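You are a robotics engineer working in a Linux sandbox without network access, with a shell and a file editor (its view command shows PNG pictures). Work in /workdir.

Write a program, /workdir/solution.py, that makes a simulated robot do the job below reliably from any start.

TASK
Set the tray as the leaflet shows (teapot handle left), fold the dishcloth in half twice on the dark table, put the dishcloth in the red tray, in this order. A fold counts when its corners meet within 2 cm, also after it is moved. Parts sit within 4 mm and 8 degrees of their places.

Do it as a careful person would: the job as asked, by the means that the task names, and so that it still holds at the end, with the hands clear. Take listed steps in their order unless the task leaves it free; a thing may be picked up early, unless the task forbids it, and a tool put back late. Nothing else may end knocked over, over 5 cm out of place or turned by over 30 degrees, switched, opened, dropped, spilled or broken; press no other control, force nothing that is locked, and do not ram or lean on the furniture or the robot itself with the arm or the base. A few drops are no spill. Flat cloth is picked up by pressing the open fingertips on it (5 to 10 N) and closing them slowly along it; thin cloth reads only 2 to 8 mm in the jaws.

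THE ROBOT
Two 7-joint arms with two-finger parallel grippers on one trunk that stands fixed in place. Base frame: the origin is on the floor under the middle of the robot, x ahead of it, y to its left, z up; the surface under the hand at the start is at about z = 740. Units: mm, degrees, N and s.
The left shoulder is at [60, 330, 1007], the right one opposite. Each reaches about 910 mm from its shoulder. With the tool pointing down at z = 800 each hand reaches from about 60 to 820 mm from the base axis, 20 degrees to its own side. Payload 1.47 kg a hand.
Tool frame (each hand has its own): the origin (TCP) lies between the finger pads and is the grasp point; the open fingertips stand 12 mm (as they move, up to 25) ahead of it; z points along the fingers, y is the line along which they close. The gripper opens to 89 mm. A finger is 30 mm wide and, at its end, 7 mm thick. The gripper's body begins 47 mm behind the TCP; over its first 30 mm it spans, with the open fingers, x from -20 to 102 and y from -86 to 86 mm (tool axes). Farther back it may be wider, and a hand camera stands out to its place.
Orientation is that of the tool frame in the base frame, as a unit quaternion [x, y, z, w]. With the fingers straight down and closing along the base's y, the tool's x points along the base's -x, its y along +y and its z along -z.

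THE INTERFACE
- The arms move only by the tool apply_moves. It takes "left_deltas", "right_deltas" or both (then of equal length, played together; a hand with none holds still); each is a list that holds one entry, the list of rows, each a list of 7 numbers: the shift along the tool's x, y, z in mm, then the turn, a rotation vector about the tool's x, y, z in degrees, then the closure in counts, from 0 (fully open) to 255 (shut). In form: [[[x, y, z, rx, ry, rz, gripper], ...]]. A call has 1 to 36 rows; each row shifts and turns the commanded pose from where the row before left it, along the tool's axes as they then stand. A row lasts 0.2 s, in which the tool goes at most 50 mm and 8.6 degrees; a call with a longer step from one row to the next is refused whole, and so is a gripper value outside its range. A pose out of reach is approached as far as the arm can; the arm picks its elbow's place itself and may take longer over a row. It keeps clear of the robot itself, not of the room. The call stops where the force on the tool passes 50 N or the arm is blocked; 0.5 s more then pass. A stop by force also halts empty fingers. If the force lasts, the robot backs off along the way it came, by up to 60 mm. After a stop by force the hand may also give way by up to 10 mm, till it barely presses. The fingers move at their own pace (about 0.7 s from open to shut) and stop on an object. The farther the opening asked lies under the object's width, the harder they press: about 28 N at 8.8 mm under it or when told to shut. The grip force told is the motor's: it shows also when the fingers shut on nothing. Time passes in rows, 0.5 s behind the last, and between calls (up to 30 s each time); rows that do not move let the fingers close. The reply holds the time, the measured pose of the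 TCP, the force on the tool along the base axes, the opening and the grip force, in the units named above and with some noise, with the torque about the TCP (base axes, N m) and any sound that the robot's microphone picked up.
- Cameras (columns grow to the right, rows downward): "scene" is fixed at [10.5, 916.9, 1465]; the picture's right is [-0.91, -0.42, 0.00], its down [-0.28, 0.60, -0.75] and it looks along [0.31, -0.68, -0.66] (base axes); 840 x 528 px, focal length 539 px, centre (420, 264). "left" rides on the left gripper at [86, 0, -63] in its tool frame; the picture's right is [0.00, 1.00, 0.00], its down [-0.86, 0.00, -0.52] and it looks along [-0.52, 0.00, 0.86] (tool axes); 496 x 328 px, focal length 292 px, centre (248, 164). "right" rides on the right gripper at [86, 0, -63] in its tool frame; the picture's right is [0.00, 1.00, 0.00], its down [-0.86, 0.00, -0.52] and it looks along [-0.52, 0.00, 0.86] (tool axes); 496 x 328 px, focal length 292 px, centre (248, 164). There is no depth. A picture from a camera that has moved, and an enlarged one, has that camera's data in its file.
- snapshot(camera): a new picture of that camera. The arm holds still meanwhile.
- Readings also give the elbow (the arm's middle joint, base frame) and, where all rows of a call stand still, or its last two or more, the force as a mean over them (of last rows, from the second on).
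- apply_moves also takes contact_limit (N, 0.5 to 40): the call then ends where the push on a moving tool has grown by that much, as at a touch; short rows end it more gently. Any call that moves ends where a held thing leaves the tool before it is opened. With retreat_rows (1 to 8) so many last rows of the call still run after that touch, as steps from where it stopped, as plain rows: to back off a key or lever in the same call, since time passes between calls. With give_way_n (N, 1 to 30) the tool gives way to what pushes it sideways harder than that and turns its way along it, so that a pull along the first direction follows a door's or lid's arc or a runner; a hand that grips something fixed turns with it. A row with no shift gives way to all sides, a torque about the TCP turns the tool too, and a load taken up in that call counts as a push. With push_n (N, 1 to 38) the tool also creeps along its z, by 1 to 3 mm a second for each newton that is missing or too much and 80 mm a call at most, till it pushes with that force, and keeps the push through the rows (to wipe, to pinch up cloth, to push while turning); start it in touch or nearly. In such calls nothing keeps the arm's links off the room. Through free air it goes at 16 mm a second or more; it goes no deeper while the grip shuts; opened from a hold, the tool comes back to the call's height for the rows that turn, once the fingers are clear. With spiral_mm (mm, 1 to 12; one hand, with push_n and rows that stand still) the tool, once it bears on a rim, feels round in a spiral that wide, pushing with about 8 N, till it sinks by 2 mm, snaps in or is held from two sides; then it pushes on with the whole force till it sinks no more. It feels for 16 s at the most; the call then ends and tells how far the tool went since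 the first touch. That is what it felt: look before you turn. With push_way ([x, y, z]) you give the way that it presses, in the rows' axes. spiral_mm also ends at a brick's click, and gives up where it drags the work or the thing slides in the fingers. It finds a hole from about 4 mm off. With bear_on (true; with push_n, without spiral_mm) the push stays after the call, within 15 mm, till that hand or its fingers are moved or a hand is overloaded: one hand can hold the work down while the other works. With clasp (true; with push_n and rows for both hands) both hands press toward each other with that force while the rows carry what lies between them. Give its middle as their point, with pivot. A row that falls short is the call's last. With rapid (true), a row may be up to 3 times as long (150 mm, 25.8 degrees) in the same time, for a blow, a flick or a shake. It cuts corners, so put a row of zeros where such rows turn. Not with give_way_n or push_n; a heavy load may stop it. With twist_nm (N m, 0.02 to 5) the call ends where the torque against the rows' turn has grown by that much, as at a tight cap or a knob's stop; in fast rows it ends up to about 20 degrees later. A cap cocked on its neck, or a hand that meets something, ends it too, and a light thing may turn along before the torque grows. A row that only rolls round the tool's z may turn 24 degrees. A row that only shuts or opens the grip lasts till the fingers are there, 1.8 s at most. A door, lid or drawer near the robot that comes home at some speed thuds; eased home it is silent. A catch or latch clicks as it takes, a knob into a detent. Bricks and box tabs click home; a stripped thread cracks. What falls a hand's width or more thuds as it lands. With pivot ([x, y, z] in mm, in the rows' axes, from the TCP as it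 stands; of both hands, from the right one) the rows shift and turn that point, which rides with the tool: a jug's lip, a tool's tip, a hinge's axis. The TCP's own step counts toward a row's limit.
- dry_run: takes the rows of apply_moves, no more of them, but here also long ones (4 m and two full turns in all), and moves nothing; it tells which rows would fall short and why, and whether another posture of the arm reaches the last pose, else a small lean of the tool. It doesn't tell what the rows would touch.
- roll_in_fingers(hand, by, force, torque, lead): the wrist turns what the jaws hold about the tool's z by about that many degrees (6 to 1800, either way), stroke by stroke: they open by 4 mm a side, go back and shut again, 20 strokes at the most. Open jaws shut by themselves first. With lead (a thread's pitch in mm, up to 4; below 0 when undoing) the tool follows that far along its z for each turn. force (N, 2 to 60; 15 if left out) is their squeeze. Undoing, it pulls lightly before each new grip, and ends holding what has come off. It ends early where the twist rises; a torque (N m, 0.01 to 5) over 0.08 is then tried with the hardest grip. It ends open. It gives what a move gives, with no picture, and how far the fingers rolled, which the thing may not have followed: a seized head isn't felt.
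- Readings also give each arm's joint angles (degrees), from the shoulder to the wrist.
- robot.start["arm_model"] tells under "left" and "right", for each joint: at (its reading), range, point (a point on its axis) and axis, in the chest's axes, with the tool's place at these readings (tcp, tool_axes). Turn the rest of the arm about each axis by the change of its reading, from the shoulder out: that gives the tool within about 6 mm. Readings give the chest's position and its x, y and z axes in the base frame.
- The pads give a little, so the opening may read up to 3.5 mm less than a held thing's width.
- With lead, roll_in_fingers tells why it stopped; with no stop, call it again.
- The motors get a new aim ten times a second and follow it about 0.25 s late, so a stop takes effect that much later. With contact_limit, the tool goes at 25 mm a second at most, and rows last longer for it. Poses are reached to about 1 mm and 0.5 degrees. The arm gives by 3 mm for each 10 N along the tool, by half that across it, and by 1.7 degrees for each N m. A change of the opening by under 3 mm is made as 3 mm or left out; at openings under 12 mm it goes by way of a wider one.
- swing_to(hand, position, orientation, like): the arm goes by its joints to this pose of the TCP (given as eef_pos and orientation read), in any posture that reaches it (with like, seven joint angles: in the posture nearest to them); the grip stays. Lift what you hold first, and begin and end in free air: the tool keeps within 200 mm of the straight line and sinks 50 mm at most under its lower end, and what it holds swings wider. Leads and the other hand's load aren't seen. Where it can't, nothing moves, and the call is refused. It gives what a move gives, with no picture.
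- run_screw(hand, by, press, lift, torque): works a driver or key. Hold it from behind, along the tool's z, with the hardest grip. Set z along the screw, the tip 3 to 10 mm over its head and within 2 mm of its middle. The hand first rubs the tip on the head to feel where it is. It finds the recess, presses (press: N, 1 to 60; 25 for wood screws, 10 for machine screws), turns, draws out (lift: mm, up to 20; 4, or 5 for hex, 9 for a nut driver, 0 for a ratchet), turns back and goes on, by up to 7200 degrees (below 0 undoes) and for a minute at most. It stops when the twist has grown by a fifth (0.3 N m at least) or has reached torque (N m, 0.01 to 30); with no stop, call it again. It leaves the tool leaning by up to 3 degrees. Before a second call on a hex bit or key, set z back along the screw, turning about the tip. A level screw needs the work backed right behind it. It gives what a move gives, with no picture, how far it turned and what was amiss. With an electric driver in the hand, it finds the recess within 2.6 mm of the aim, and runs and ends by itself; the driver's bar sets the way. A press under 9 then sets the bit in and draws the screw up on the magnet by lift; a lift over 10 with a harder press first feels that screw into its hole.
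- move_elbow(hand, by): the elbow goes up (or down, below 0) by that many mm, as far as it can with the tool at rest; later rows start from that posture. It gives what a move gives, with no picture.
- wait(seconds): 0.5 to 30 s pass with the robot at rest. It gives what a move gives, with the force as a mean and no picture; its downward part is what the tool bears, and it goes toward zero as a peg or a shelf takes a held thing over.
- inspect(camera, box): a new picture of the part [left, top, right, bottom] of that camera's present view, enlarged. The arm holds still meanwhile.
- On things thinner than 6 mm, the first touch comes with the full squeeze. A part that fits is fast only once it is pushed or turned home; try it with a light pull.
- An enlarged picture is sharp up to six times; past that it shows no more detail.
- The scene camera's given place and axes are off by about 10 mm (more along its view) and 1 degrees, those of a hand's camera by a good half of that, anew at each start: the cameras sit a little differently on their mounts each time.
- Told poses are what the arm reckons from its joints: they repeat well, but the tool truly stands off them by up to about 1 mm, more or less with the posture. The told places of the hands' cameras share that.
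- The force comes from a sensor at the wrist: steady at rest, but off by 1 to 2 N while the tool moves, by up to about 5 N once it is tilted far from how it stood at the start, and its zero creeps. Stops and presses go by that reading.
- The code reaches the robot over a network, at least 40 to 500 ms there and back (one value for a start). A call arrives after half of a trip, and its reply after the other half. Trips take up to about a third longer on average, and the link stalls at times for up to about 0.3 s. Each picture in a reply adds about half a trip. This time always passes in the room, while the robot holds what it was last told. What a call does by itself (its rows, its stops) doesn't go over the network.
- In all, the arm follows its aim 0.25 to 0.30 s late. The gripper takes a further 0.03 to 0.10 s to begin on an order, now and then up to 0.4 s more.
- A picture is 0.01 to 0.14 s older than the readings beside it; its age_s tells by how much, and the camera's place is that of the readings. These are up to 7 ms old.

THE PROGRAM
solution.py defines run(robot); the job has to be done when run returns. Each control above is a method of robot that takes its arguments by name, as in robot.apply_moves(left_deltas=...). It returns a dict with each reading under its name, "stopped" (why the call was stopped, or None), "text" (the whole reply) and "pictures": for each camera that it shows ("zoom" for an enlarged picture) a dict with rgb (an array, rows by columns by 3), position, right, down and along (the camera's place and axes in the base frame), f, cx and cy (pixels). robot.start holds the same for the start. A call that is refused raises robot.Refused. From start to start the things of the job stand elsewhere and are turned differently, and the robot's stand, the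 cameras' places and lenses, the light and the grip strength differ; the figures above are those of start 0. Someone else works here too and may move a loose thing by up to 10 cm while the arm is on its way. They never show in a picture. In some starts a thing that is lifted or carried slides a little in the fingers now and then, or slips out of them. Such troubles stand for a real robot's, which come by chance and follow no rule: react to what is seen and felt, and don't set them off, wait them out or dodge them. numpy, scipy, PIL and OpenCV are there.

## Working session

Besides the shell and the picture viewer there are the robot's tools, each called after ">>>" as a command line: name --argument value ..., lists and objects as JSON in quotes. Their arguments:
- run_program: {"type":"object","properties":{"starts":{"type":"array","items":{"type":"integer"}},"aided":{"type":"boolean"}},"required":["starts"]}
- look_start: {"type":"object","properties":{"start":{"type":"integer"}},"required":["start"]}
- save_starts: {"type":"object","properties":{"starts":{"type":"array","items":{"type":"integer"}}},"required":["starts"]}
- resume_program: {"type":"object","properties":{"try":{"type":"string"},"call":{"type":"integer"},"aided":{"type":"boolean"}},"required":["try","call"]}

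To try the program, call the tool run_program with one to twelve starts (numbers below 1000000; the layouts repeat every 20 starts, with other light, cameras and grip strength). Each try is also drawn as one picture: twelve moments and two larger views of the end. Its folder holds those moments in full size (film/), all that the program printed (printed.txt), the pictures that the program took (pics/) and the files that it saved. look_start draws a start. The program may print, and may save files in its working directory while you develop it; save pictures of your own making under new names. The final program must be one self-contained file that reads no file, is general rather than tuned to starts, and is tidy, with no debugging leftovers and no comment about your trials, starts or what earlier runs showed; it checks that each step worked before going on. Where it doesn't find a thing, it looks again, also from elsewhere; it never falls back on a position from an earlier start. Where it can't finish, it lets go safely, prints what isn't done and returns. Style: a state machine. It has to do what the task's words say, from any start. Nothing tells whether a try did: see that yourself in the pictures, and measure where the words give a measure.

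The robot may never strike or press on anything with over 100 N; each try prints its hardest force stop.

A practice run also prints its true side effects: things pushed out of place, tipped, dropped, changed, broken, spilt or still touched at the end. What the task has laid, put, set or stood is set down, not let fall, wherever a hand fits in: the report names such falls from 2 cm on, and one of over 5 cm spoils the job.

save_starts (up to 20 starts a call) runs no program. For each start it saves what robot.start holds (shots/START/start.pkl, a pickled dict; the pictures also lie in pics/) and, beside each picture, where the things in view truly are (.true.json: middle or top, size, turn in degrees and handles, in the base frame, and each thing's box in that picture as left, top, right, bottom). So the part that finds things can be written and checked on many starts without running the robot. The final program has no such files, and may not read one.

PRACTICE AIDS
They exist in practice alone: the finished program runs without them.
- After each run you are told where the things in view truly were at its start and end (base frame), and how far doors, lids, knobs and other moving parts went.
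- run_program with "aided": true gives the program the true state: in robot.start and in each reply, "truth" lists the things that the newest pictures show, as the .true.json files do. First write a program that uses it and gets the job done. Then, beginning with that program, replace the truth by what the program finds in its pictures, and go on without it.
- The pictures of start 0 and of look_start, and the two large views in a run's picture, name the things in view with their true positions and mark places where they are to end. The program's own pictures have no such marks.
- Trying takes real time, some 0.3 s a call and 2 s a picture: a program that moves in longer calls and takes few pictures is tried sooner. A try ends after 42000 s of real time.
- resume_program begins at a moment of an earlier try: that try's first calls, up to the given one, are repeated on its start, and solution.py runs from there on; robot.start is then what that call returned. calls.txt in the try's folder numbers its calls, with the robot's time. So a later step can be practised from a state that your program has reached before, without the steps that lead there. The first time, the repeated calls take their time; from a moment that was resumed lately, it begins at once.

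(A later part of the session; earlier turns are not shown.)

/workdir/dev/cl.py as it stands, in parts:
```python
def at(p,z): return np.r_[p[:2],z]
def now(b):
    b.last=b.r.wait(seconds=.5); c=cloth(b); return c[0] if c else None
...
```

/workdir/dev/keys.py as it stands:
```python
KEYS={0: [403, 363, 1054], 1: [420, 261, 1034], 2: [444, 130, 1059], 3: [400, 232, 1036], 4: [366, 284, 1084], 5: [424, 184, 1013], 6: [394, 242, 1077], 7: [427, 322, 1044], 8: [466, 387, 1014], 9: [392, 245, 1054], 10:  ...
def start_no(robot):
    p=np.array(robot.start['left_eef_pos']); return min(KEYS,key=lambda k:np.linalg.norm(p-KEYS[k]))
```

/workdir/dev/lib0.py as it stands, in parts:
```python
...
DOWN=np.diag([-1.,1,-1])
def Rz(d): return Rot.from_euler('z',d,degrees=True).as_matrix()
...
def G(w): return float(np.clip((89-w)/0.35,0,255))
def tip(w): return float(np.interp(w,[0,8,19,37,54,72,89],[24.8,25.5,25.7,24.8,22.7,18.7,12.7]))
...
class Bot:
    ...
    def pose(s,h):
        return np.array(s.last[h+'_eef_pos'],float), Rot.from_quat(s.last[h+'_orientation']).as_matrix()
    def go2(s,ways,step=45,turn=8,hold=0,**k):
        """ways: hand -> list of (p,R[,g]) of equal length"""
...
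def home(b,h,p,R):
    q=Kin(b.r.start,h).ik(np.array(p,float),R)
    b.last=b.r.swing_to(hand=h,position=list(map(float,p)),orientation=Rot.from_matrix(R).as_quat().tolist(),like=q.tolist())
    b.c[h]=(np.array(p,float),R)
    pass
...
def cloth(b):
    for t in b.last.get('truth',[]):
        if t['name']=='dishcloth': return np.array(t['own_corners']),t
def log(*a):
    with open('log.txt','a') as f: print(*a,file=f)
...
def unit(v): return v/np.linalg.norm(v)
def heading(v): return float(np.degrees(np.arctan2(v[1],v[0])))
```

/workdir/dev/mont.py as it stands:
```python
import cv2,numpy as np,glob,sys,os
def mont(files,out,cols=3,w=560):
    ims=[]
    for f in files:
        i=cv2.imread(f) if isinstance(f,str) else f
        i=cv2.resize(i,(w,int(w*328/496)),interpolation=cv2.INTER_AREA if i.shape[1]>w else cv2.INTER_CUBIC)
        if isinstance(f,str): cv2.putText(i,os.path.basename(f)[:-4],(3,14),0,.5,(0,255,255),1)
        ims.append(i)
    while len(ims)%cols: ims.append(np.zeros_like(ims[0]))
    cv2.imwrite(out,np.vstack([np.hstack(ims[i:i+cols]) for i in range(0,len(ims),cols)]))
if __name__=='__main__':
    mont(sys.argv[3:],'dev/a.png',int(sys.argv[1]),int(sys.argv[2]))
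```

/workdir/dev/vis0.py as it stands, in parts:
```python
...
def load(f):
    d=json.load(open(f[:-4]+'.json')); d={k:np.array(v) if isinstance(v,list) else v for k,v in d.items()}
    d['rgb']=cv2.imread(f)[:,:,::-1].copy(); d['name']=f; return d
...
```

>>> run_program --starts '[9,11,8,10,12,1]' --aided true

```text
start 9: the program ran to its end; ended at 71 s after 31 calls; force stops 0; side effects: none; picture: runs/011_start9/film.png
truly, at the start (base frame, mm): clay teapot middle [340.0, 283.0, 772.0], turned -3.0 degrees; tea strainer middle [321.0, 150.0, 758.0], turned 110.0 degrees; teapot lid middle [314.0, 62.0, 756.0], turned 93.0 degrees; green tea caddy middle [405.0, 152.0, 775.0], turned 87.0 degrees; caddy lid middle [400.0, 66.0, 750.0], turned 94.0 degrees; tasting cup middle [390.0, 400.0, 765.0], turned 94.0 degrees; tasting cup middle [598.0, 442.0, 765.0], turned -101.0 degrees; tasting cup middle [514.0, 423.0, 765.0], turned -13.0 degrees; tasting cup middle [469.0, 545.0, 765.0], turned -31.0 degrees; dishcloth middle [436.0, -135.0, 741.0], its own corners [[254.0, 0.0, 741.0], [266.0, -273.0, 741.0], [609.0, -264.0, 741.0], [597.0, 9.0, 742.0]], 100% lying open; dark table top [580.0, 0.0, 740.0], turned -90.0 degrees; towel basket top [450.0, -400.0, 745.0], turned -90.0 degrees; bamboo tea tray middle [535.0, 225.0, 748.0], turned -90.0 degrees
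truly, at the end (base frame, mm): clay teapot middle [340.0, 283.0, 772.0], turned -3.0 degrees; tea strainer middle [321.0, 150.0, 758.0], turned 110.0 degrees; teapot lid middle [314.0, 62.0, 756.0], turned 93.0 degrees; green tea caddy middle [405.0, 152.0, 775.0], turned 87.0 degrees; caddy lid middle [400.0, 66.0, 750.0], turned 94.0 degrees; tasting cup middle [390.0, 400.0, 765.0], turned 94.0 degrees; tasting cup middle [598.0, 442.0, 765.0], turned -101.0 degrees; tasting cup middle [514.0, 423.0, 765.0], turned -13.0 degrees; tasting cup middle [469.0, 545.0, 765.0], turned -31.0 degrees; dishcloth middle [384.0, -116.0, 753.0], its own corners [[415.0, 14.0, 741.0], [393.0, -169.0, 741.0], [465.0, -74.0, 762.0], [427.0, -59.0, 770.0]], 30% lying open; dark table top [580.0, 0.0, 740.0], turned -90.0 degrees; towel basket top [450.0, -400.0, 745.0], turned -90.0 degrees; bamboo tea tray middle [535.0, 225.0, 748.0], turned -90.0 degrees; red tray middle [450.0, -400.0, 755.0], turned -90.0 degrees

start 11: the program ran to its end; ended at 78 s after 34 calls; force stops 0; side effects: none; picture: runs/011_start11/film.png
truly, at the start (base frame, mm): clay teapot middle [415.0, 356.0, 772.0], turned -3.0 degrees; tea strainer middle [331.0, 190.0, 758.0], turned 95.0 degrees; teapot lid middle [345.0, 109.0, 756.0], turned 84.0 degrees; green tea caddy middle [442.0, 223.0, 775.0], turned 100.0 degrees; caddy lid middle [576.0, 94.0, 750.0], turned 160.0 degrees; tasting cup middle [613.0, 477.0, 765.0], turned -10.0 degrees; tasting cup middle [518.0, 539.0, 765.0], turned 152.0 degrees; tasting cup middle [681.0, 586.0, 765.0], turned -40.0 degrees; tasting cup middle [411.0, 516.0, 765.0], turned 85.0 degrees; dishcloth middle [469.0, -90.0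, 741.0], its own corners [[296.0, 56.0, 741.0], [292.0, -218.0, 741.0], [634.0, -228.0, 741.0], [638.0, 45.0, 742.0]], 100% lying open; dark table top [630.0, 50.0, 740.0], turned -90.0 degrees; towel basket top [500.0, -350.0, 745.0], turned -90.0 degrees; bamboo tea tray middle [585.0, 275.0, 748.0], turned -90.0 degrees
truly, at the end (base frame, mm): clay teapot middle [415.0, 356.0, 772.0], turned -3.0 degrees; tea strainer middle [331.0, 190.0, 758.0], turned 95.0 degrees; teapot lid middle [345.0, 109.0, 756.0], turned 84.0 degrees; green tea caddy middle [442.0, 223.0, 775.0], turned 100.0 degrees; caddy lid middle [576.0, 94.0, 750.0], turned 160.0 degrees; tasting cup middle [613.0, 477.0, 765.0], turned -10.0 degrees; tasting cup middle [518.0, 539.0, 765.0], turned 152.0 degrees; tasting cup middle [681.0, 586.0, 765.0], turned -40.0 degrees; tasting cup middle [411.0, 516.0, 765.0], turned 85.0 degrees; dishcloth middle [390.0, 5.0, 758.0], its own corners [[463.0, -32.0, 741.0], [440.0, -72.0, 741.0], [458.0, -60.0, 741.0], [449.0, -18.0, 741.0]], 25% lying open; dark table top [630.0, 50.0, 740.0], turned -90.0 degrees; towel basket top [500.0, -350.0, 745.0], turned -90.0 degrees; bamboo tea tray middle [585.0, 275.0, 748.0], turned -90.0 degrees; red tray middle [500.0, -350.0, 755.0], turned -90.0 degrees

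start 8: the program ran to its end; ended at 79 s after 31 calls; force stops 0; side effects: none; picture: runs/011_start8/film.png
truly, at the start (base frame, mm): clay teapot middle [324.0, 327.0, 772.0], turned -3.0 degrees; tea strainer middle [302.0, 192.0, 758.0], turned 75.0 degrees; teapot lid middle [299.0, 106.0, 756.0], turned 96.0 degrees; green tea caddy middle [401.0, 210.0, 775.0], turned 91.0 degrees; caddy lid middle [417.0, 93.0, 750.0], turned -84.0 degrees; tasting cup middle [323.0, 465.0, 765.0], turned 72.0 degrees; tasting cup middle [492.0, 542.0, 765.0], turned -27.0 degrees; tasting cup middle [629.0, 555.0, 765.0], turned 134.0 degrees; tasting cup middle [429.0, 456.0, 765.0], turned -8.0 degrees; dishcloth middle [425.0, -88.0, 741.0], its own corners [[251.0, 57.0, 741.0], [248.0, -217.0, 741.0], [591.0, -227.0, 741.0], [594.0, 47.0, 742.0]], 100% lying open; dark table top [580.0, 50.0, 740.0], turned -90.0 degrees; towel basket top [450.0, -350.0, 745.0], turned -90.0 degrees; bamboo tea tray middle [535.0, 275.0, 748.0], turned -90.0 degrees; tea tray leaflet middle [762.0, 263.0, 873.0], turned -84.0 degrees; red tray middle [450.0, -350.0, 755.0], turned -90.0 degrees
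truly, at the end (base frame, mm): clay teapot middle [324.0, 327.0, 772.0], turned -3.0 degrees; tea strainer middle [302.0, 192.0, 758.0], turned 75.0 degrees; teapot lid middle [299.0, 106.0, 756.0], turned 96.0 degrees; green tea caddy middle [401.0, 210.0, 775.0], turned 91.0 degrees; caddy lid middle [417.0, 93.0, 750.0], turned -84.0 degrees; tasting cup middle [323.0, 465.0, 765.0], turned 72.0 degrees; tasting cup middle [492.0, 542.0, 765.0], turned -27.0 degrees; tasting cup middle [629.0, 555.0, 765.0], turned 134.0 degrees; tasting cup middle [429.0, 456.0, 765.0], turned -8.0 degrees; dishcloth middle [376.0, -95.0, 758.0], its own corners [[417.0, 34.0, 741.0], [422.0, -171.0, 741.0], [466.0, -89.0, 742.0], [400.0, -46.0, 758.0]], 27% lying open; dark table top [580.0, 50.0, 740.0], turned -90.0 degrees; bamboo tea tray middle [535.0, 275.0, 748.0], turned -90.0 degrees; red tray middle [450.0, -350.0, 755.0], turned -90.0 degrees; tea tray leaflet middle [762.0, 263.0, 873.0], turned -84.0 degrees

start 10: the program crashed; ended at 45 s after 19 calls; force stops 0; side effects: none; picture: runs/011_start10/film.png
truly, at the start (base frame, mm): clay teapot middle [274.0, 381.0, 772.0], turned -10.0 degrees; tea strainer middle [231.0, 251.0, 758.0], turned 99.0 degrees; teapot lid middle [244.0, 170.0, 756.0], turned 87.0 degrees; green tea caddy middle [549.0, 506.0, 775.0], turned -78.0 degrees; caddy lid middle [341.0, 224.0, 750.0], turned 95.0 degrees; tasting cup middle [314.0, 514.0, 765.0], turned -79.0 degrees; tasting cup middle [650.0, 605.0, 765.0], turned -61.0 degrees; tasting cup middle [459.0, 543.0, 765.0], turned 46.0 degrees; tasting cup middle [344.0, 623.0, 765.0], turned 60.0 degrees; dishcloth middle [428.0, -33.0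, 741.0], its own corners [[243.0, 98.0, 741.0], [261.0, -175.0, 741.0], [604.0, -158.0, 741.0], [586.0, 115.0, 742.0]], 100% lying open; dark table top [530.0, 100.0, 740.0], turned -90.0 degrees; towel basket top [400.0, -300.0, 745.0], turned -90.0 degrees; bamboo tea tray middle [485.0, 325.0, 748.0], turned -90.0 degrees; tea tray leaflet middle [721.0, 326.0, 873.0], turned -96.0 degrees; red tray middle [400.0, -300.0, 755.0], turned -90.0 degrees
truly, at the end (base frame, mm): clay teapot middle [274.0, 381.0, 772.0], turned -10.0 degrees; tea strainer middle [231.0, 251.0, 758.0], turned 99.0 degrees; teapot lid middle [244.0, 170.0, 756.0], turned 87.0 degrees; green tea caddy middle [549.0, 506.0, 775.0], turned -78.0 degrees; caddy lid middle [341.0, 224.0, 750.0], turned 95.0 degrees; tasting cup middle [314.0, 514.0, 765.0], turned -79.0 degrees; tasting cup middle [650.0, 605.0, 765.0], turned -61.0 degrees; tasting cup middle [459.0, 543.0, 765.0], turned 46.0 degrees; tasting cup middle [344.0, 623.0, 765.0], turned 60.0 degrees; dishcloth middle [378.0, -26.0, 743.0], its own corners [[447.0, 122.0, 741.0], [464.0, -151.0, 741.0], [467.0, -157.0, 743.0], [448.0, 116.0, 743.0]], 53% lying open; dark table top [530.0, 100.0, 740.0], turned -90.0 degrees; bamboo tea tray middle [485.0, 325.0, 748.0], turned -90.0 degrees; red tray middle [400.0, -300.0, 755.0], turned -90.0 degrees; tea tray leaflet middle [721.0, 326.0, 873.0], turned -96.0 degrees
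Traceback (most recent call last):
  File "solution.py", line 153, in run
    b.go('right',[(at(P['right'],900),R['right'])]); home(b,'left',at(P['left']+ey*150,950),R['left'])
                                                     ~~~~^^^^^^^^^^^^^^^^^^^^^^^^^^^^^^^^^^^^^^^^^^^^^
  File "solution.py", line 81, in home
    b.last=b.r.swing_to(hand=h,position=list(map(float,p)),orientation=Rot.from_matrix(R).as_quat().tolist(),like=q.tolist())
           ~~~~~~~~~~~~^^^^^^^^^^^^^^^^^^^^^^^^^^^^^^^^^^^^^^^^^^^^^^^^^^^^^^^^^^^^^^^^^^^^^^^^^^^^^^^^^^^^^^^^^^^^^^^^^^^^^^
Refused: it found no way there; nothing moved

start 12: the program ran to its end; ended at 68 s after 31 calls; force stops 0; side effects: none; picture: runs/011_start12/film.png
truly, at the start (base frame, mm): clay teapot middle [309.0, 373.0, 772.0], turned -1.0 degrees; tea strainer middle [246.0, 188.0, 758.0], turned 69.0 degrees; teapot lid middle [267.0, 101.0, 756.0], turned 89.0 degrees; green tea caddy middle [342.0, 191.0, 775.0], turned 100.0 degrees; caddy lid middle [350.0, 109.0, 750.0], turned 85.0 degrees; tasting cup middle [265.0, 505.0, 765.0], turned 41.0 degrees; tasting cup middle [435.0, 468.0, 765.0], turned 103.0 degrees; tasting cup middle [454.0, 573.0, 765.0], turned -117.0 degrees; tasting cup middle [639.0, 484.0, 765.0], turned 52.0 degrees; dishcloth middle [370.0, -80.0, 741.0], its own corners [[199.0, 68.0, 741.0], [191.0, -205.0, 741.0], [533.0, -221.0, 741.0], [541.0, 53.0, 742.0]], 100% lying open; dark table top [530.0, 50.0, 740.0], turned -90.0 degrees; towel basket top [400.0, -350.0, 745.0], turned -90.0 degrees; bamboo tea tray middle [485.0, 275.0, 748.0], turned -90.0 degrees; tea tray leaflet middle [752.0, 202.0, 873.0], turned -87.0 degrees
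truly, at the end (base frame, mm): clay teapot middle [309.0, 373.0, 772.0], turned -1.0 degrees; tea strainer middle [246.0, 188.0, 758.0], turned 69.0 degrees; teapot lid middle [267.0, 101.0, 756.0], turned 89.0 degrees; green tea caddy middle [342.0, 191.0, 775.0], turned 100.0 degrees; caddy lid middle [350.0, 109.0, 750.0], turned 85.0 degrees; tasting cup middle [265.0, 505.0, 765.0], turned 41.0 degrees; tasting cup middle [435.0, 468.0, 765.0], turned 103.0 degrees; tasting cup middle [454.0, 573.0, 765.0], turned -117.0 degrees; tasting cup middle [639.0, 484.0, 765.0], turned 52.0 degrees; dishcloth middle [382.0, -70.0, 754.0], its own corners [[435.0, 66.0, 741.0], [385.0, -138.0, 741.0], [447.0, -64.0, 743.0], [387.0, -38.0, 770.0]], 30% lying open; dark table top [530.0, 50.0, 740.0], turned -90.0 degrees; towel basket top [400.0, -350.0, 745.0], turned -90.0 degrees; bamboo tea tray middle [485.0, 275.0, 748.0], turned -90.0 degrees; red tray middle [400.0, -350.0, 755.0], turned -90.0 degrees; tea tray leaflet middle [752.0, 202.0, 873.0], turned -87.0 degrees

start 1: the program ran to its end; ended at 85 s after 34 calls; force stops 0; side effects: none; picture: runs/011_start1/film.png
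truly, at the start (base frame, mm): clay teapot middle [367.0, 294.0, 772.0], turned 1.0 degrees; tea strainer middle [361.0, 162.0, 758.0], turned 104.0 degrees; teapot lid middle [327.0, 77.0, 756.0], turned 90.0 degrees; green tea caddy middle [452.0, 164.0, 775.0], turned 94.0 degrees; caddy lid middle [431.0, 60.0, 750.0], turned 97.0 degrees; tasting cup middle [380.0, 542.0, 765.0], turned 46.0 degrees; tasting cup middle [772.0, 397.0, 765.0], turned 54.0 degrees; tasting cup middle [527.0, 416.0, 765.0], turned 47.0 degrees; tasting cup middle [376.0, 451.0, 765.0], turned -14.0 degrees; dishcloth middle [466.0, -130.0, 741.0], its own corners [[286.0, 7.0, 741.0], [295.0, -266.0, 741.0], [638.0, -261.0, 741.0], [629.0, 12.0, 742.0]], 100% lying open; dark table top [630.0, 0.0, 740.0], turned -90.0 degrees; towel basket top [500.0, -400.0, 745.0], turned -90.0 degrees; bamboo tea tray middle [585.0, 225.0, 748.0], turned -90.0 degrees; red tray middle [500.0, -400.0, 755.0], turned -90.0 degrees
truly, at the end (base frame, mm): clay teapot middle [367.0, 294.0, 772.0], turned 1.0 degrees; tea strainer middle [361.0, 162.0, 758.0], turned 104.0 degrees; teapot lid middle [327.0, 77.0, 756.0], turned 90.0 degrees; green tea caddy middle [452.0, 164.0, 775.0], turned 94.0 degrees; caddy lid middle [431.0, 60.0, 750.0], turned 97.0 degrees; tasting cup middle [380.0, 542.0, 765.0], turned 46.0 degrees; tasting cup middle [772.0, 397.0, 765.0], turned 54.0 degrees; tasting cup middle [527.0, 416.0, 765.0], turned 47.0 degrees; tasting cup middle [376.0, 451.0, 765.0], turned -14.0 degrees; dishcloth middle [367.0, -124.0, 749.0], its own corners [[372.0, -11.0, 744.0], [396.0, -108.0, 741.0], [460.0, -91.0, 741.0], [473.0, -84.0, 750.0]], 32% lying open; dark table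 top [630.0, 0.0, 740.0], turned -90.0 degrees; towel basket top [500.0, -400.0, 745.0], turned -90.0 degrees; bamboo tea tray middle [585.0, 225.0, 748.0], turned -90.0 degrees; red tray middle [500.0, -400.0, 755.0], turned -90.0 degrees
```

```bash
cd /workdir; for s in 9 11 8 10 12 1; do cat runs/011_start$s/log.txt; done; python3 dev/mont.py 5 380 $(for s in 9 11 8 10 12 1; do ls runs/011_start$s/pics/*.png | grep -v 000_ | grep -E "right.png" | tail -5; done)
```

```text
PARAM 9 50 0 30 20
flat NR NL FR FL [[266, -273, 741], [254, 0, 741], [609, -264, 741], [597, 9, 742]] e1 [[-343, -9], [-343, -9]] e2 [[12, -273], [12, -273]]
 pinch W 50 bal [np.float64(-0.7), np.float64(-0.89)] z [741.0, 740.9] F [6.9, 7.8] w [4.7, 2.5] [2.5, 2.5]
lifted NR NL FR FL [[287, -273, 741], [275, 1, 741], [585, -261, 741], [566, 12, 742]] e1 [[-298, -12], [-291, -11]] e2 [[12, -274], [19, -273]]
SHORT left [ 11.6   1.3 -41.5] ['right hand out of reach, approached as far as the arm can: row 7 (row 7: joint 1, 5 at its end (1 is at the shoulder); short by 9.0 mm and 0.0 degrees)']
SHORT right [ 15.6   0.3 -49.6] ['right hand out of reach, approached as far as the arm can: row 7 (row 7: joint 1, 5 at its end (1 is at the shoulder); short by 9.0 mm and 0.0 degrees)']
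fold1 NR NL FR FL [[480, -253, 741], [469, 20, 741], [484, -253, 743], [464, 18, 744]] e1 [[-4, 0], [5, 2]] e2 [[11, -273], [20, -271]]
SHORT right [ -69.5 -102.3 -139.4] ['right hand out of reach, approached as far as the arm can: row 3 (row 3: joint 1, 5 at its end (1 is at the shoulder); short by 19.0 mm and 7.0 degrees)']
 pinch W 50 bal [np.float64(0.09)] z [741.6] F [7.5] w [10.8] [10.5]
lifted NR NL FR FL [[479, -232, 741], [467, 3, 741], [483, -229, 742], [460, -4, 744]] e1 [[-4, -3], [7, 7]] e2 [[12, -235], [23, -225]]
SHORT right [  1.1 -18.2   1. ] ['right hand out of reach, approached as far as the arm can: row 10 (row 10: joint 1 at its end (1 is at the shoulder); short by 18.0 mm and 0.0 degrees)']
fold2 NR NL FR FL [[393, -169, 741], [415, 14, 741], [465, -74, 762], [427, -59, 770]] e1 [[-72, -95], [-12, 73]] e2 [[-22, -183], [38, -15]]
PARAM 11 60 1 30 20
flat NR NL FR FL [[292, -218, 741], [296, 56, 741], [634, -228, 741], [638, 45, 742]] e1 [[-342, 10], [-342, 11]] e2 [[-4, -274], [-4, -273]]
 pinch W 60 bal [np.float64(-0.53), np.float64(-0.78)] z [741.2, 740.6] F [7.8, 10.2] w [5.9, 2.4] [2.4, 2.4]
lifted NR NL FR FL [[312, -221, 741], [314, 53, 741], [611, -227, 741], [610, 47, 742]] e1 [[-299, 6], [-296, 6]] e2 [[-2, -274], [1, -274]]
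SHORT left [  3.9   0.5 -13.9] ['right hand out of reach, approached as far as the arm can: row 9 (row 9: joint 1, 5 at its end (1 is at the shoulder); short by 11.0 mm and 0.0 degrees)']
SHORT right [  7.9  -0.4 -24.5] ['right hand out of reach, approached as far as the arm can: row 9 (row 9: joint 1, 5 at its end (1 is at the shoulder); short by 11.0 mm and 0.0 degrees)']
fold1 NR NL FR FL [[473, -212, 741], [479, 62, 741], [476, -212, 742], [473, 62, 744]] e1 [[-3, 0], [6, 0]] e2 [[-6, -274], [3, -274]]
 pinch W 60 bal [np.float64(-0.41), np.float64(-0.3)] z [742.3, 741.2] F [7.6, 8.0] w [4.1, 8.1] [4.1, 3.2]
lifted NR NL FR FL [[459, -200, 741], [485, 20, 741], [470, -190, 741], [478, 21, 744]] e1 [[-11, -10], [7, -1]] e2 [[-26, -220], [-8, -211]]
SHORT right [ -3.1 -79.1   0.8] ['right hand out of reach, approached as far as the arm can: row 7 (row 7: joint 1, 6 at its end (1 is at the shoulder); short by 18.0 mm and 0.0 degrees)']
SHORT left [ -1.9 -63.    0.8] ['right hand out of reach, approached as far as the arm can: row 7 (row 7: joint 1, 6 at its end (1 is at the shoulder); short by 18.0 mm and 0.0 degrees)']
SHORT right [  1.8 107.3  98.4] ['right hand out of reach, approached as far as the arm can: row 2 (row 2: joint 1, 6 at its end (1 is at the shoulder); short by 18.0 mm and 2.0 degrees)']
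SHORT left [  4.3 126.2  88.4] ['right hand out of reach, approached as far as the arm can: row 2 (row 2: joint 1, 6 at its end (1 is at the shoulder); short by 18.0 mm and 2.0 degrees)']
fold2 NR NL FR FL [[440, -72, 741], [463, -32, 741], [458, -60, 741], [449, -18, 741]] e1 [[-18, -12], [14, -14]] e2 [[-23, -40], [9, -42]]
PARAM 8 70 0 30 25
flat NR NL FR FL [[248, -217, 741], [251, 57, 741], [591, -227, 741], [594, 47, 742]] e1 [[-343, 10], [-343, 10]] e2 [[-3, -274], [-3, -274]]
 pinch W 70 bal [np.float64(-0.53), np.float64(-0.74)] z [740.6, 740.9] F [8.1, 8.0] w [4.4, 3.6] [2.3, 3.6]
lifted NR NL FR FL [[287, -217, 741], [293, 57, 741], [550, -235, 741], [571, 37, 742]] e1 [[-263, 18], [-278, 20]] e2 [[-6, -274], [-21, -272]]
SHORT left [  2.8   0.7 -13.7] ['right hand out of reach, approached as far as the arm can: row 9 (row 9: joint 1, 5 at its end (1 is at the shoulder); short by 16.0 mm and 0.0 degrees)']
SHORT right [  9.   -0.2 -28.2] ['right hand out of reach, approached as far as the arm can: row 9 (row 9: joint 1, 5 at its end (1 is at the shoulder); short by 16.0 mm and 0.0 degrees)']
fold1 NR NL FR FL [[450, -209, 741], [452, 64, 741], [456, -224, 742], [479, 48, 741]] e1 [[-6, 15], [-27, 16]] e2 [[-2, -273], [-23, -272]]
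 pinch W 70 bal [np.float64(-0.3)] z [741.2] F [9.0] w [12.0] [11.7]
lifted NR NL FR FL [[453, -189, 741], [447, 46, 741], [466, -190, 741], [473, 24, 741]] e1 [[-13, 1], [-26, 22]] e2 [[6, -235], [-7, -214]]
SHORT right [ -0.6 -45.9   0. ] ['right hand out of reach, approached as far as the arm can: row 8 (row 8: joint 1 at its end (1 is at the shoulder); short by 21.0 mm and 0.0 degrees)']
fold2 NR NL FR FL [[422, -171, 741], [417, 34, 741], [466, -89, 742], [400, -46, 758]] e1 [[-44, -82], [17, 80]] e2 [[5, -205], [66, -43]]
PARAM 10 85 1 30 20
flat NR NL FR FL [[261, -175, 741], [243, 98, 741], [604, -158, 741], [586, 115, 742]] e1 [[-343, -17], [-343, -17]] e2 [[18, -273], [18, -273]]
 pinch W 85 bal [np.float64(-0.41), np.float64(-0.36)] z [740.6, 741.3] F [8.9, 6.9] w [3.3, 3.7] [3.3, 3.7]
lifted NR NL FR FL [[302, -172, 741], [289, 102, 741], [563, -163, 741], [550, 110, 742]] e1 [[-261, -9], [-261, -8]] e2 [[13, -274], [13, -273]]
fold1 NR NL FR FL [[464, -151, 741], [447, 122, 741], [467, -157, 743], [448, 116, 743]] e1 [[-3, 6], [-1, 6]] e2 [[17, -273], [19, -273]]
SHORT right [-41.1  -2.9  38. ] ['right hand out of reach, approached as far as the arm can: row 3 (row 3: joint 1 at its end (1 is at the shoulder); short by 28.0 mm and 6.0 degrees)']
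PARAM 12 60 0 0 10
flat NR NL FR FL [[191, -205, 741], [199, 68, 741], [533, -221, 741], [541, 53, 742]] e1 [[-342, 16], [-342, 15]] e2 [[-8, -273], [-8, -274]]
 pinch W 60 bal [np.float64(-0.64), np.float64(-0.03)] z [740.3, 741.0] F [7.6, 4.8] w [5.9, 2.9] [2.3, 2.9]
lifted NR NL FR FL [[213, -211, 741], [217, 63, 741], [489, -230, 741], [515, 42, 742]] e1 [[-276, 19], [-298, 21]] e2 [[-4, -274], [-26, -272]]
fold1 NR NL FR FL [[471, -208, 741], [480, 66, 741], [455, -219, 743], [479, 53, 744]] e1 [[16, 11], [1, 13]] e2 [[-9, -274], [-24, -272]]
 pinch W 60 bal [np.float64(-0.38)] z [741.4] F [7.8] w [12.4] [12.4]
lifted NR NL FR FL [[477, -187, 741], [478, 48, 741], [462, -193, 743], [477, 25, 743]] e1 [[15, 6], [1, 23]] e2 [[-1, -235], [-15, -218]]
fold2 NR NL FR FL [[385, -138, 741], [435, 66, 741], [447, -64, 743], [387, -38, 770]] e1 [[-62, -74], [48, 104]] e2 [[-50, -204], [60, -26]]
PARAM 1 70 1 40 25
flat NR NL FR FL [[295, -266, 741], [286, 7, 741], [638, -261, 741], [629, 12, 742]] e1 [[-343, -5], [-343, -5]] e2 [[9, -273], [9, -273]]
 pinch W 70 bal [np.float64(-0.39), np.float64(-0.75)] z [741.1, 741.0] F [8.8, 7.6] w [5.1, 4.7] [2.7, 3.5]
lifted NR NL FR FL [[333, -265, 741], [326, 8, 741], [597, -272, 741], [606, 1, 742]] e1 [[-264, 7], [-280, 7]] e2 [[7, -273], [-9, -273]]
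SHORT left [ 20.3   1.2 -67.6] ["right hand out of reach, approached as far as the arm can: row 5 (row 5: the arm would meet the robot's body; short by 8.0 mm and 0.0 degrees)"]
SHORT right [ 27.2  -0.8 -70.7] ["right hand out of reach, approached as far as the arm can: row 5 (row 5: the arm would meet the robot's body; short by 8.0 mm and 0.0 degrees)"]
fold1 NR NL FR FL [[458, -249, 741], [447, 23, 741], [461, -266, 741], [475, 7, 741]] e1 [[-3, 17], [-28, 16]] e2 [[11, -272], [-14, -273]]
SHORT right [ -38.9  -70.5 -115.3] ['right hand out of reach, approached as far as the arm can: row 5 (row 5: joint 1, 5 at its end (1 is at the shoulder); short by 10.0 mm and 4.0 degrees)']
 pinch W 70 bal [np.float64(-0.29), np.float64(0.0)] z [741.2, 741.5] F [8.2, 7.8] w [12.5, 3.5] [12.5, 3.5]
lifted NR NL FR FL [[452, -234, 741], [440, -3, 741], [461, -243, 742], [470, -20, 741]] e1 [[-9, 9], [-30, 17]] e2 [[12, -231], [-9, -223]]
SHORT right [  0.7 -19.4   0.9] ['right hand out of reach, approached as far as the arm can: row 9 (row 9: joint 1 at its end (1 is at the shoulder); short by 20.0 mm and 0.0 degrees)']
SHORT left [-0.8 13.2  6.7] ['left hand out of reach, approached as far as the arm can: row 13 (row 13: the arm is stretched; short by 16.0 mm and 3.0 degrees)']
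SHORT right [  0.1  31.3 -74.1] ['left hand out of reach, approached as far as the arm can: row 4 (row 4: the arm is stretched; short by 14.0 mm and 0.0 degrees)']
SHORT left [ -0.7  44.9 -79.4] ['left hand out of reach, approached as far as the arm can: row 4 (row 4: the arm is stretched; short by 14.0 mm and 0.0 degrees)']
fold2 NR NL FR FL [[397, -109, 741], [366, -15, 743], [460, -94, 741], [471, -77, 747]] e1 [[-63, -15], [-105, 62]] e2 [[31, -94], [-11, -17]]
```

View /workdir/dev/a.png

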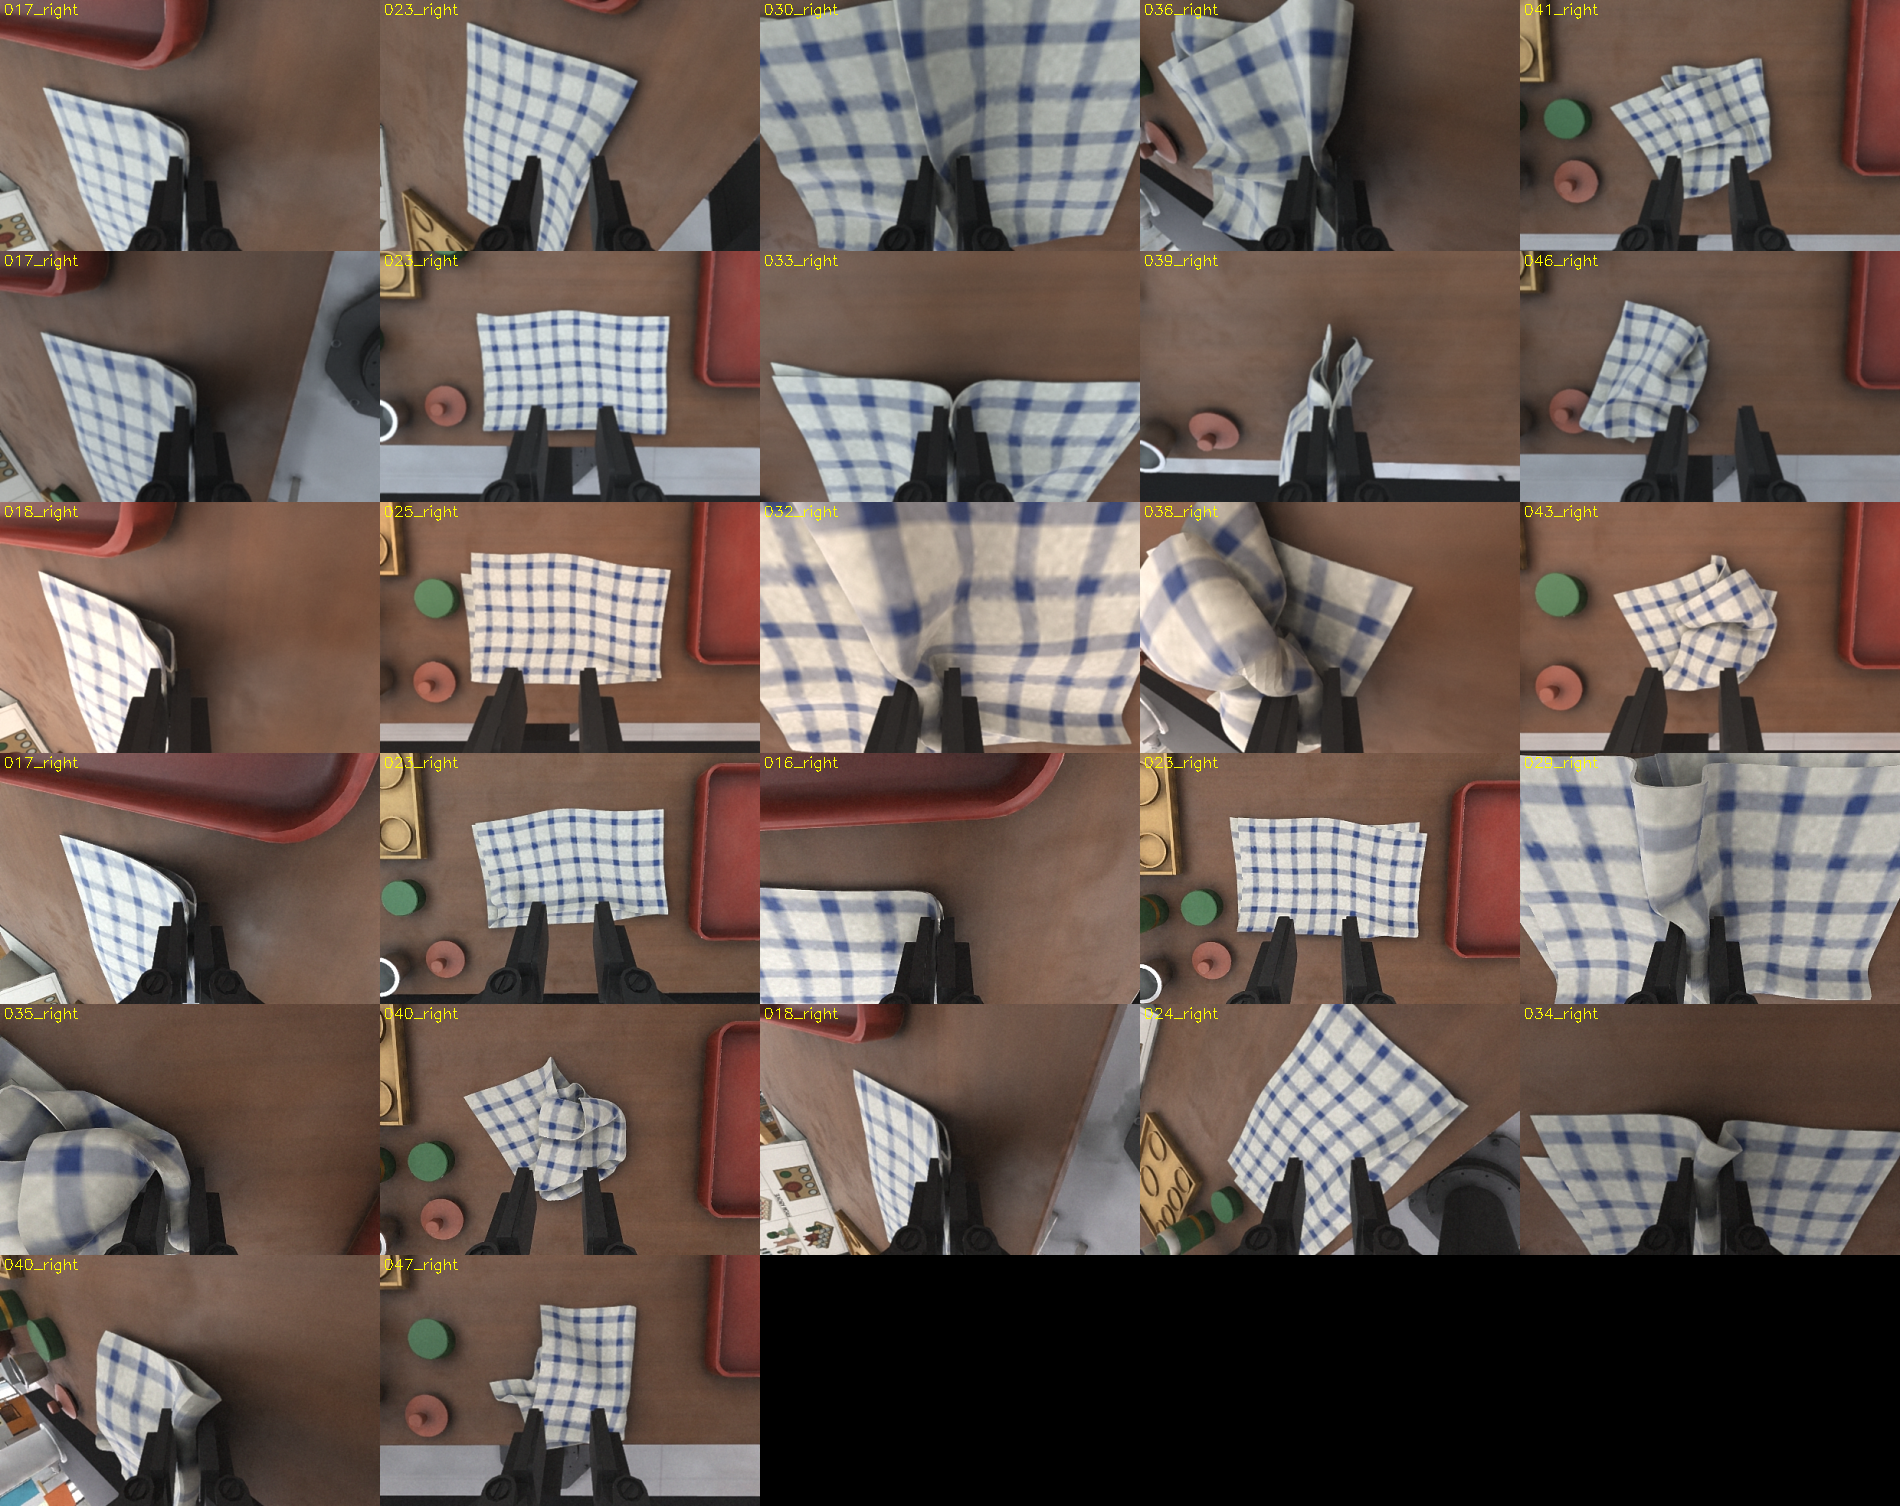

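```bash
cd /workdir; python3 - <<'E'
import pickle,numpy as np
np.set_printoptions(precision=2,suppress=True,linewidth=160)
for s in (0,9,11):
  st=pickle.load(open(f'shots/{s}/start.pkl','rb'))
  for h in ('left','right'):
    m=st['arm_model'][h]; print(s,h,m['range']); 
    if s==0: print(m['at'],np.array(m['point']),np.array(m['axis']),sep='\n')
E
cat > dev/e7.py <<'E'
def run(robot):
    b=Bot(robot); sn=start_no(robot); rng=np.random.default_rng(sn)
    C,t=cloth(b)
    home(b,'right',[420,C[:,1].min()-50,1000],Rz(120)@DOWN)
    home(b,'left',[420,C[:,1].max()+150,1000],Rz(150)@DOWN)
    ix=C[:,0].argsort(); n=ix[:2][C[ix[:2],1].argsort()]; f=ix[2:][C[ix[2:],1].argsort()]; o=np.r_[n,f]
    for k in range(10):
        NR,NL,FR,FL=now(b)[o]
        ex=unit((FL-NL+FR-NR)*[1,1,0]); ey=np.cross(Z,ex); a=heading(ex)
        W=[45,57,69,80,89][rng.integers(5)]; F=[5,8,14,20][rng.integers(4)]; rate=[3.2,6][rng.integers(2)]; off=[0,0,-6,6,11][rng.integers(5)]
        P={'left':(NL+FL)/2-ey*22+ex*off,'right':(NR+FR)/2+ey*22+ex*off}; R={h:Rz(90+a)@DOWN for h in P}
        b.go2({h:[(at(P[h],790),R[h],G(W)),(at(P[h],744+tip(W)),R[h])] for h in P},hold=1)
        r0=b.last
        r=b.go2({h:[(None,None,None,3)] for h in P},push_n=F,bear_on=True)
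        bal={h:(R[h].T@(np.array(r[h+'_ft_torque'])-r0[h+'_ft_torque']))[0]/(F*(W+7)/2000) for h in P}
        ws=np.linspace(W,14,int((W-14)/rate)+1)[1:]
        r2=b.go2({h:[(b.c[h][0]+Z*(tip(w)-tip(W)),None,G(w),1) for w in ws]+[(None,None,255,1),(None,None,255,2)] for h in P},push_n=F)
        c=now(b)[o]
        if k<2: robot.snapshot(camera='right')
        b.go2({h:[(at(P[h],810),R[h])] for h in P},step=15,hold=1)
        for h in P: b.c[h]=(b.pose(h)[0],b.c[h][1])
        c2=now(b)[o]
        for h,i,N,Fa in (('right',0,NR,FR),('left',1,NL,FL)):
            log(f"{k} {h[0]} len{(Fa-N)@ex:.0f} W{W} F{F} r{rate} off{off} z{r[h+'_eef_pos'][2]-tip(W):.1f} bal{bal[h]:.2f} Fe{r2[h+'_force'][2]} shift {(c[i]-N)@ex:.0f} {(Fa-c[i+2])@ex:.0f} asym {(c2[i]+c2[i+2]-N-Fa)@ex:.0f} w {r2[h+'_gripper_width']} {b.last[h+'_gripper_width']}")
        # undo: down, open under pressure, then stroke both halves outward
        b.go2({h:[(at(P[h],770),R[h])] for h in P},step=15,hold=1)
        for sg in (1,-1):
            b.go2({h:[(at(P[h],775),R[h],G(50),1),(at(P[h],800),R[h]),(at(P[h]+ex*sg*95,800),R[h],G(20)),(at(P[h]+ex*sg*95,769),R[h])] for h in P},hold=1) if sg>0 else b.go2({h:[(at(b.c[h][0],800),R[h]),(at(P[h]+ex*sg*95,800),R[h],G(20)),(at(P[h]+ex*sg*95,769),R[h])] for h in P},hold=1)
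            c=now(b)[o]
            d={'right':((FR-c[2]) if sg>0 else (NR-c[0])),'left':((FL-c[3]) if sg>0 else (NL-c[1]))}
            b.go2({h:[(None,None,None,2)] for h in P},push_n=8,bear_on=True)
            b.go2({h:[(b.c[h][0]+(d[h]+ex*sg*2)*[1,1,0],None)] for h in P},push_n=8,step=10)
        b.go2({h:[(at(b.c[h][0],800),R[h])] for h in P},hold=1)
        for h in P: b.c[h]=(b.pose(h)[0],b.c[h][1])
E
cat dev/lib0.py dev/keys.py dev/cl.py dev/e7.py > solution.py
```

```text
0 left [[-175.0, 175.0], [-116.0, 118.0], [-175.0, 175.0], [-3.0, 181.0], [-175.0, 175.0], [-95.0, 178.0], [-175.0, 175.0]]
[-51.26, -33.76, 34.67, 127.04, 18.56, 82.13, 156.07]
[[ 60.  330.    0. ]
 [ 60.  330.    0. ]
 [-41.9 203.  243.6]
 [  3.9 212.3 267.6]
 [333.1 331.7 293.8]
 [333.1 331.7 293.8]
 [402.6 362.7 196.9]]
[[ 0.    0.   -1.  ]
 [-0.78  0.63  0.  ]
 [ 0.35  0.43 -0.83]
 [-0.35  0.88  0.32]
 [-0.91 -0.4   0.14]
 [-0.41  0.91  0.  ]
 [-0.   -0.    1.  ]]
0 right [[-175.0, 175.0], [-116.0, 118.0], [-175.0, 175.0], [-3.0, 181.0], [-175.0, 175.0], [-95.0, 178.0], [-175.0, 175.0]]
[20.98, 4.14, 15.22, 109.42, -1.19, 66.56, -143.4]
[[  60.  -330.     0. ]
 [  60.  -330.     0. ]
 [  79.8 -322.4  292.2]
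 [ 122.  -291.5  288.6]
 [ 399.9  -86.8  223.6]
 [ 399.9  -86.8  223.6]
 [ 460.9  -41.5  126.7]]
[[ 0.    0.    1.  ]
 [-0.36  0.93  0.  ]
 [ 0.07  0.03  1.  ]
 [-0.59  0.81  0.02]
 [ 0.74  0.55 -0.4 ]
 [-0.6   0.8  -0.  ]
 [ 0.    0.   -1.  ]]
9 left [[-175.0, 175.0], [-116.0, 118.0], [-175.0, 175.0], [-3.0, 181.0], [-175.0, 175.0], [-95.0, 178.0], [-175.0, 175.0]]
9 right [[-175.0, 175.0], [-116.0, 118.0], [-175.0, 175.0], [-3.0, 181.0], [-175.0, 175.0], [-95.0, 178.0], [-175.0, 175.0]]
11 left [[-175.0, 175.0], [-116.0, 118.0], [-175.0, 175.0], [-3.0, 181.0], [-175.0, 175.0], [-95.0, 178.0], [-175.0, 175.0]]
11 right [[-175.0, 175.0], [-116.0, 118.0], [-175.0, 175.0], [-3.0, 181.0], [-175.0, 175.0], [-95.0, 178.0], [-175.0, 175.0]]
```

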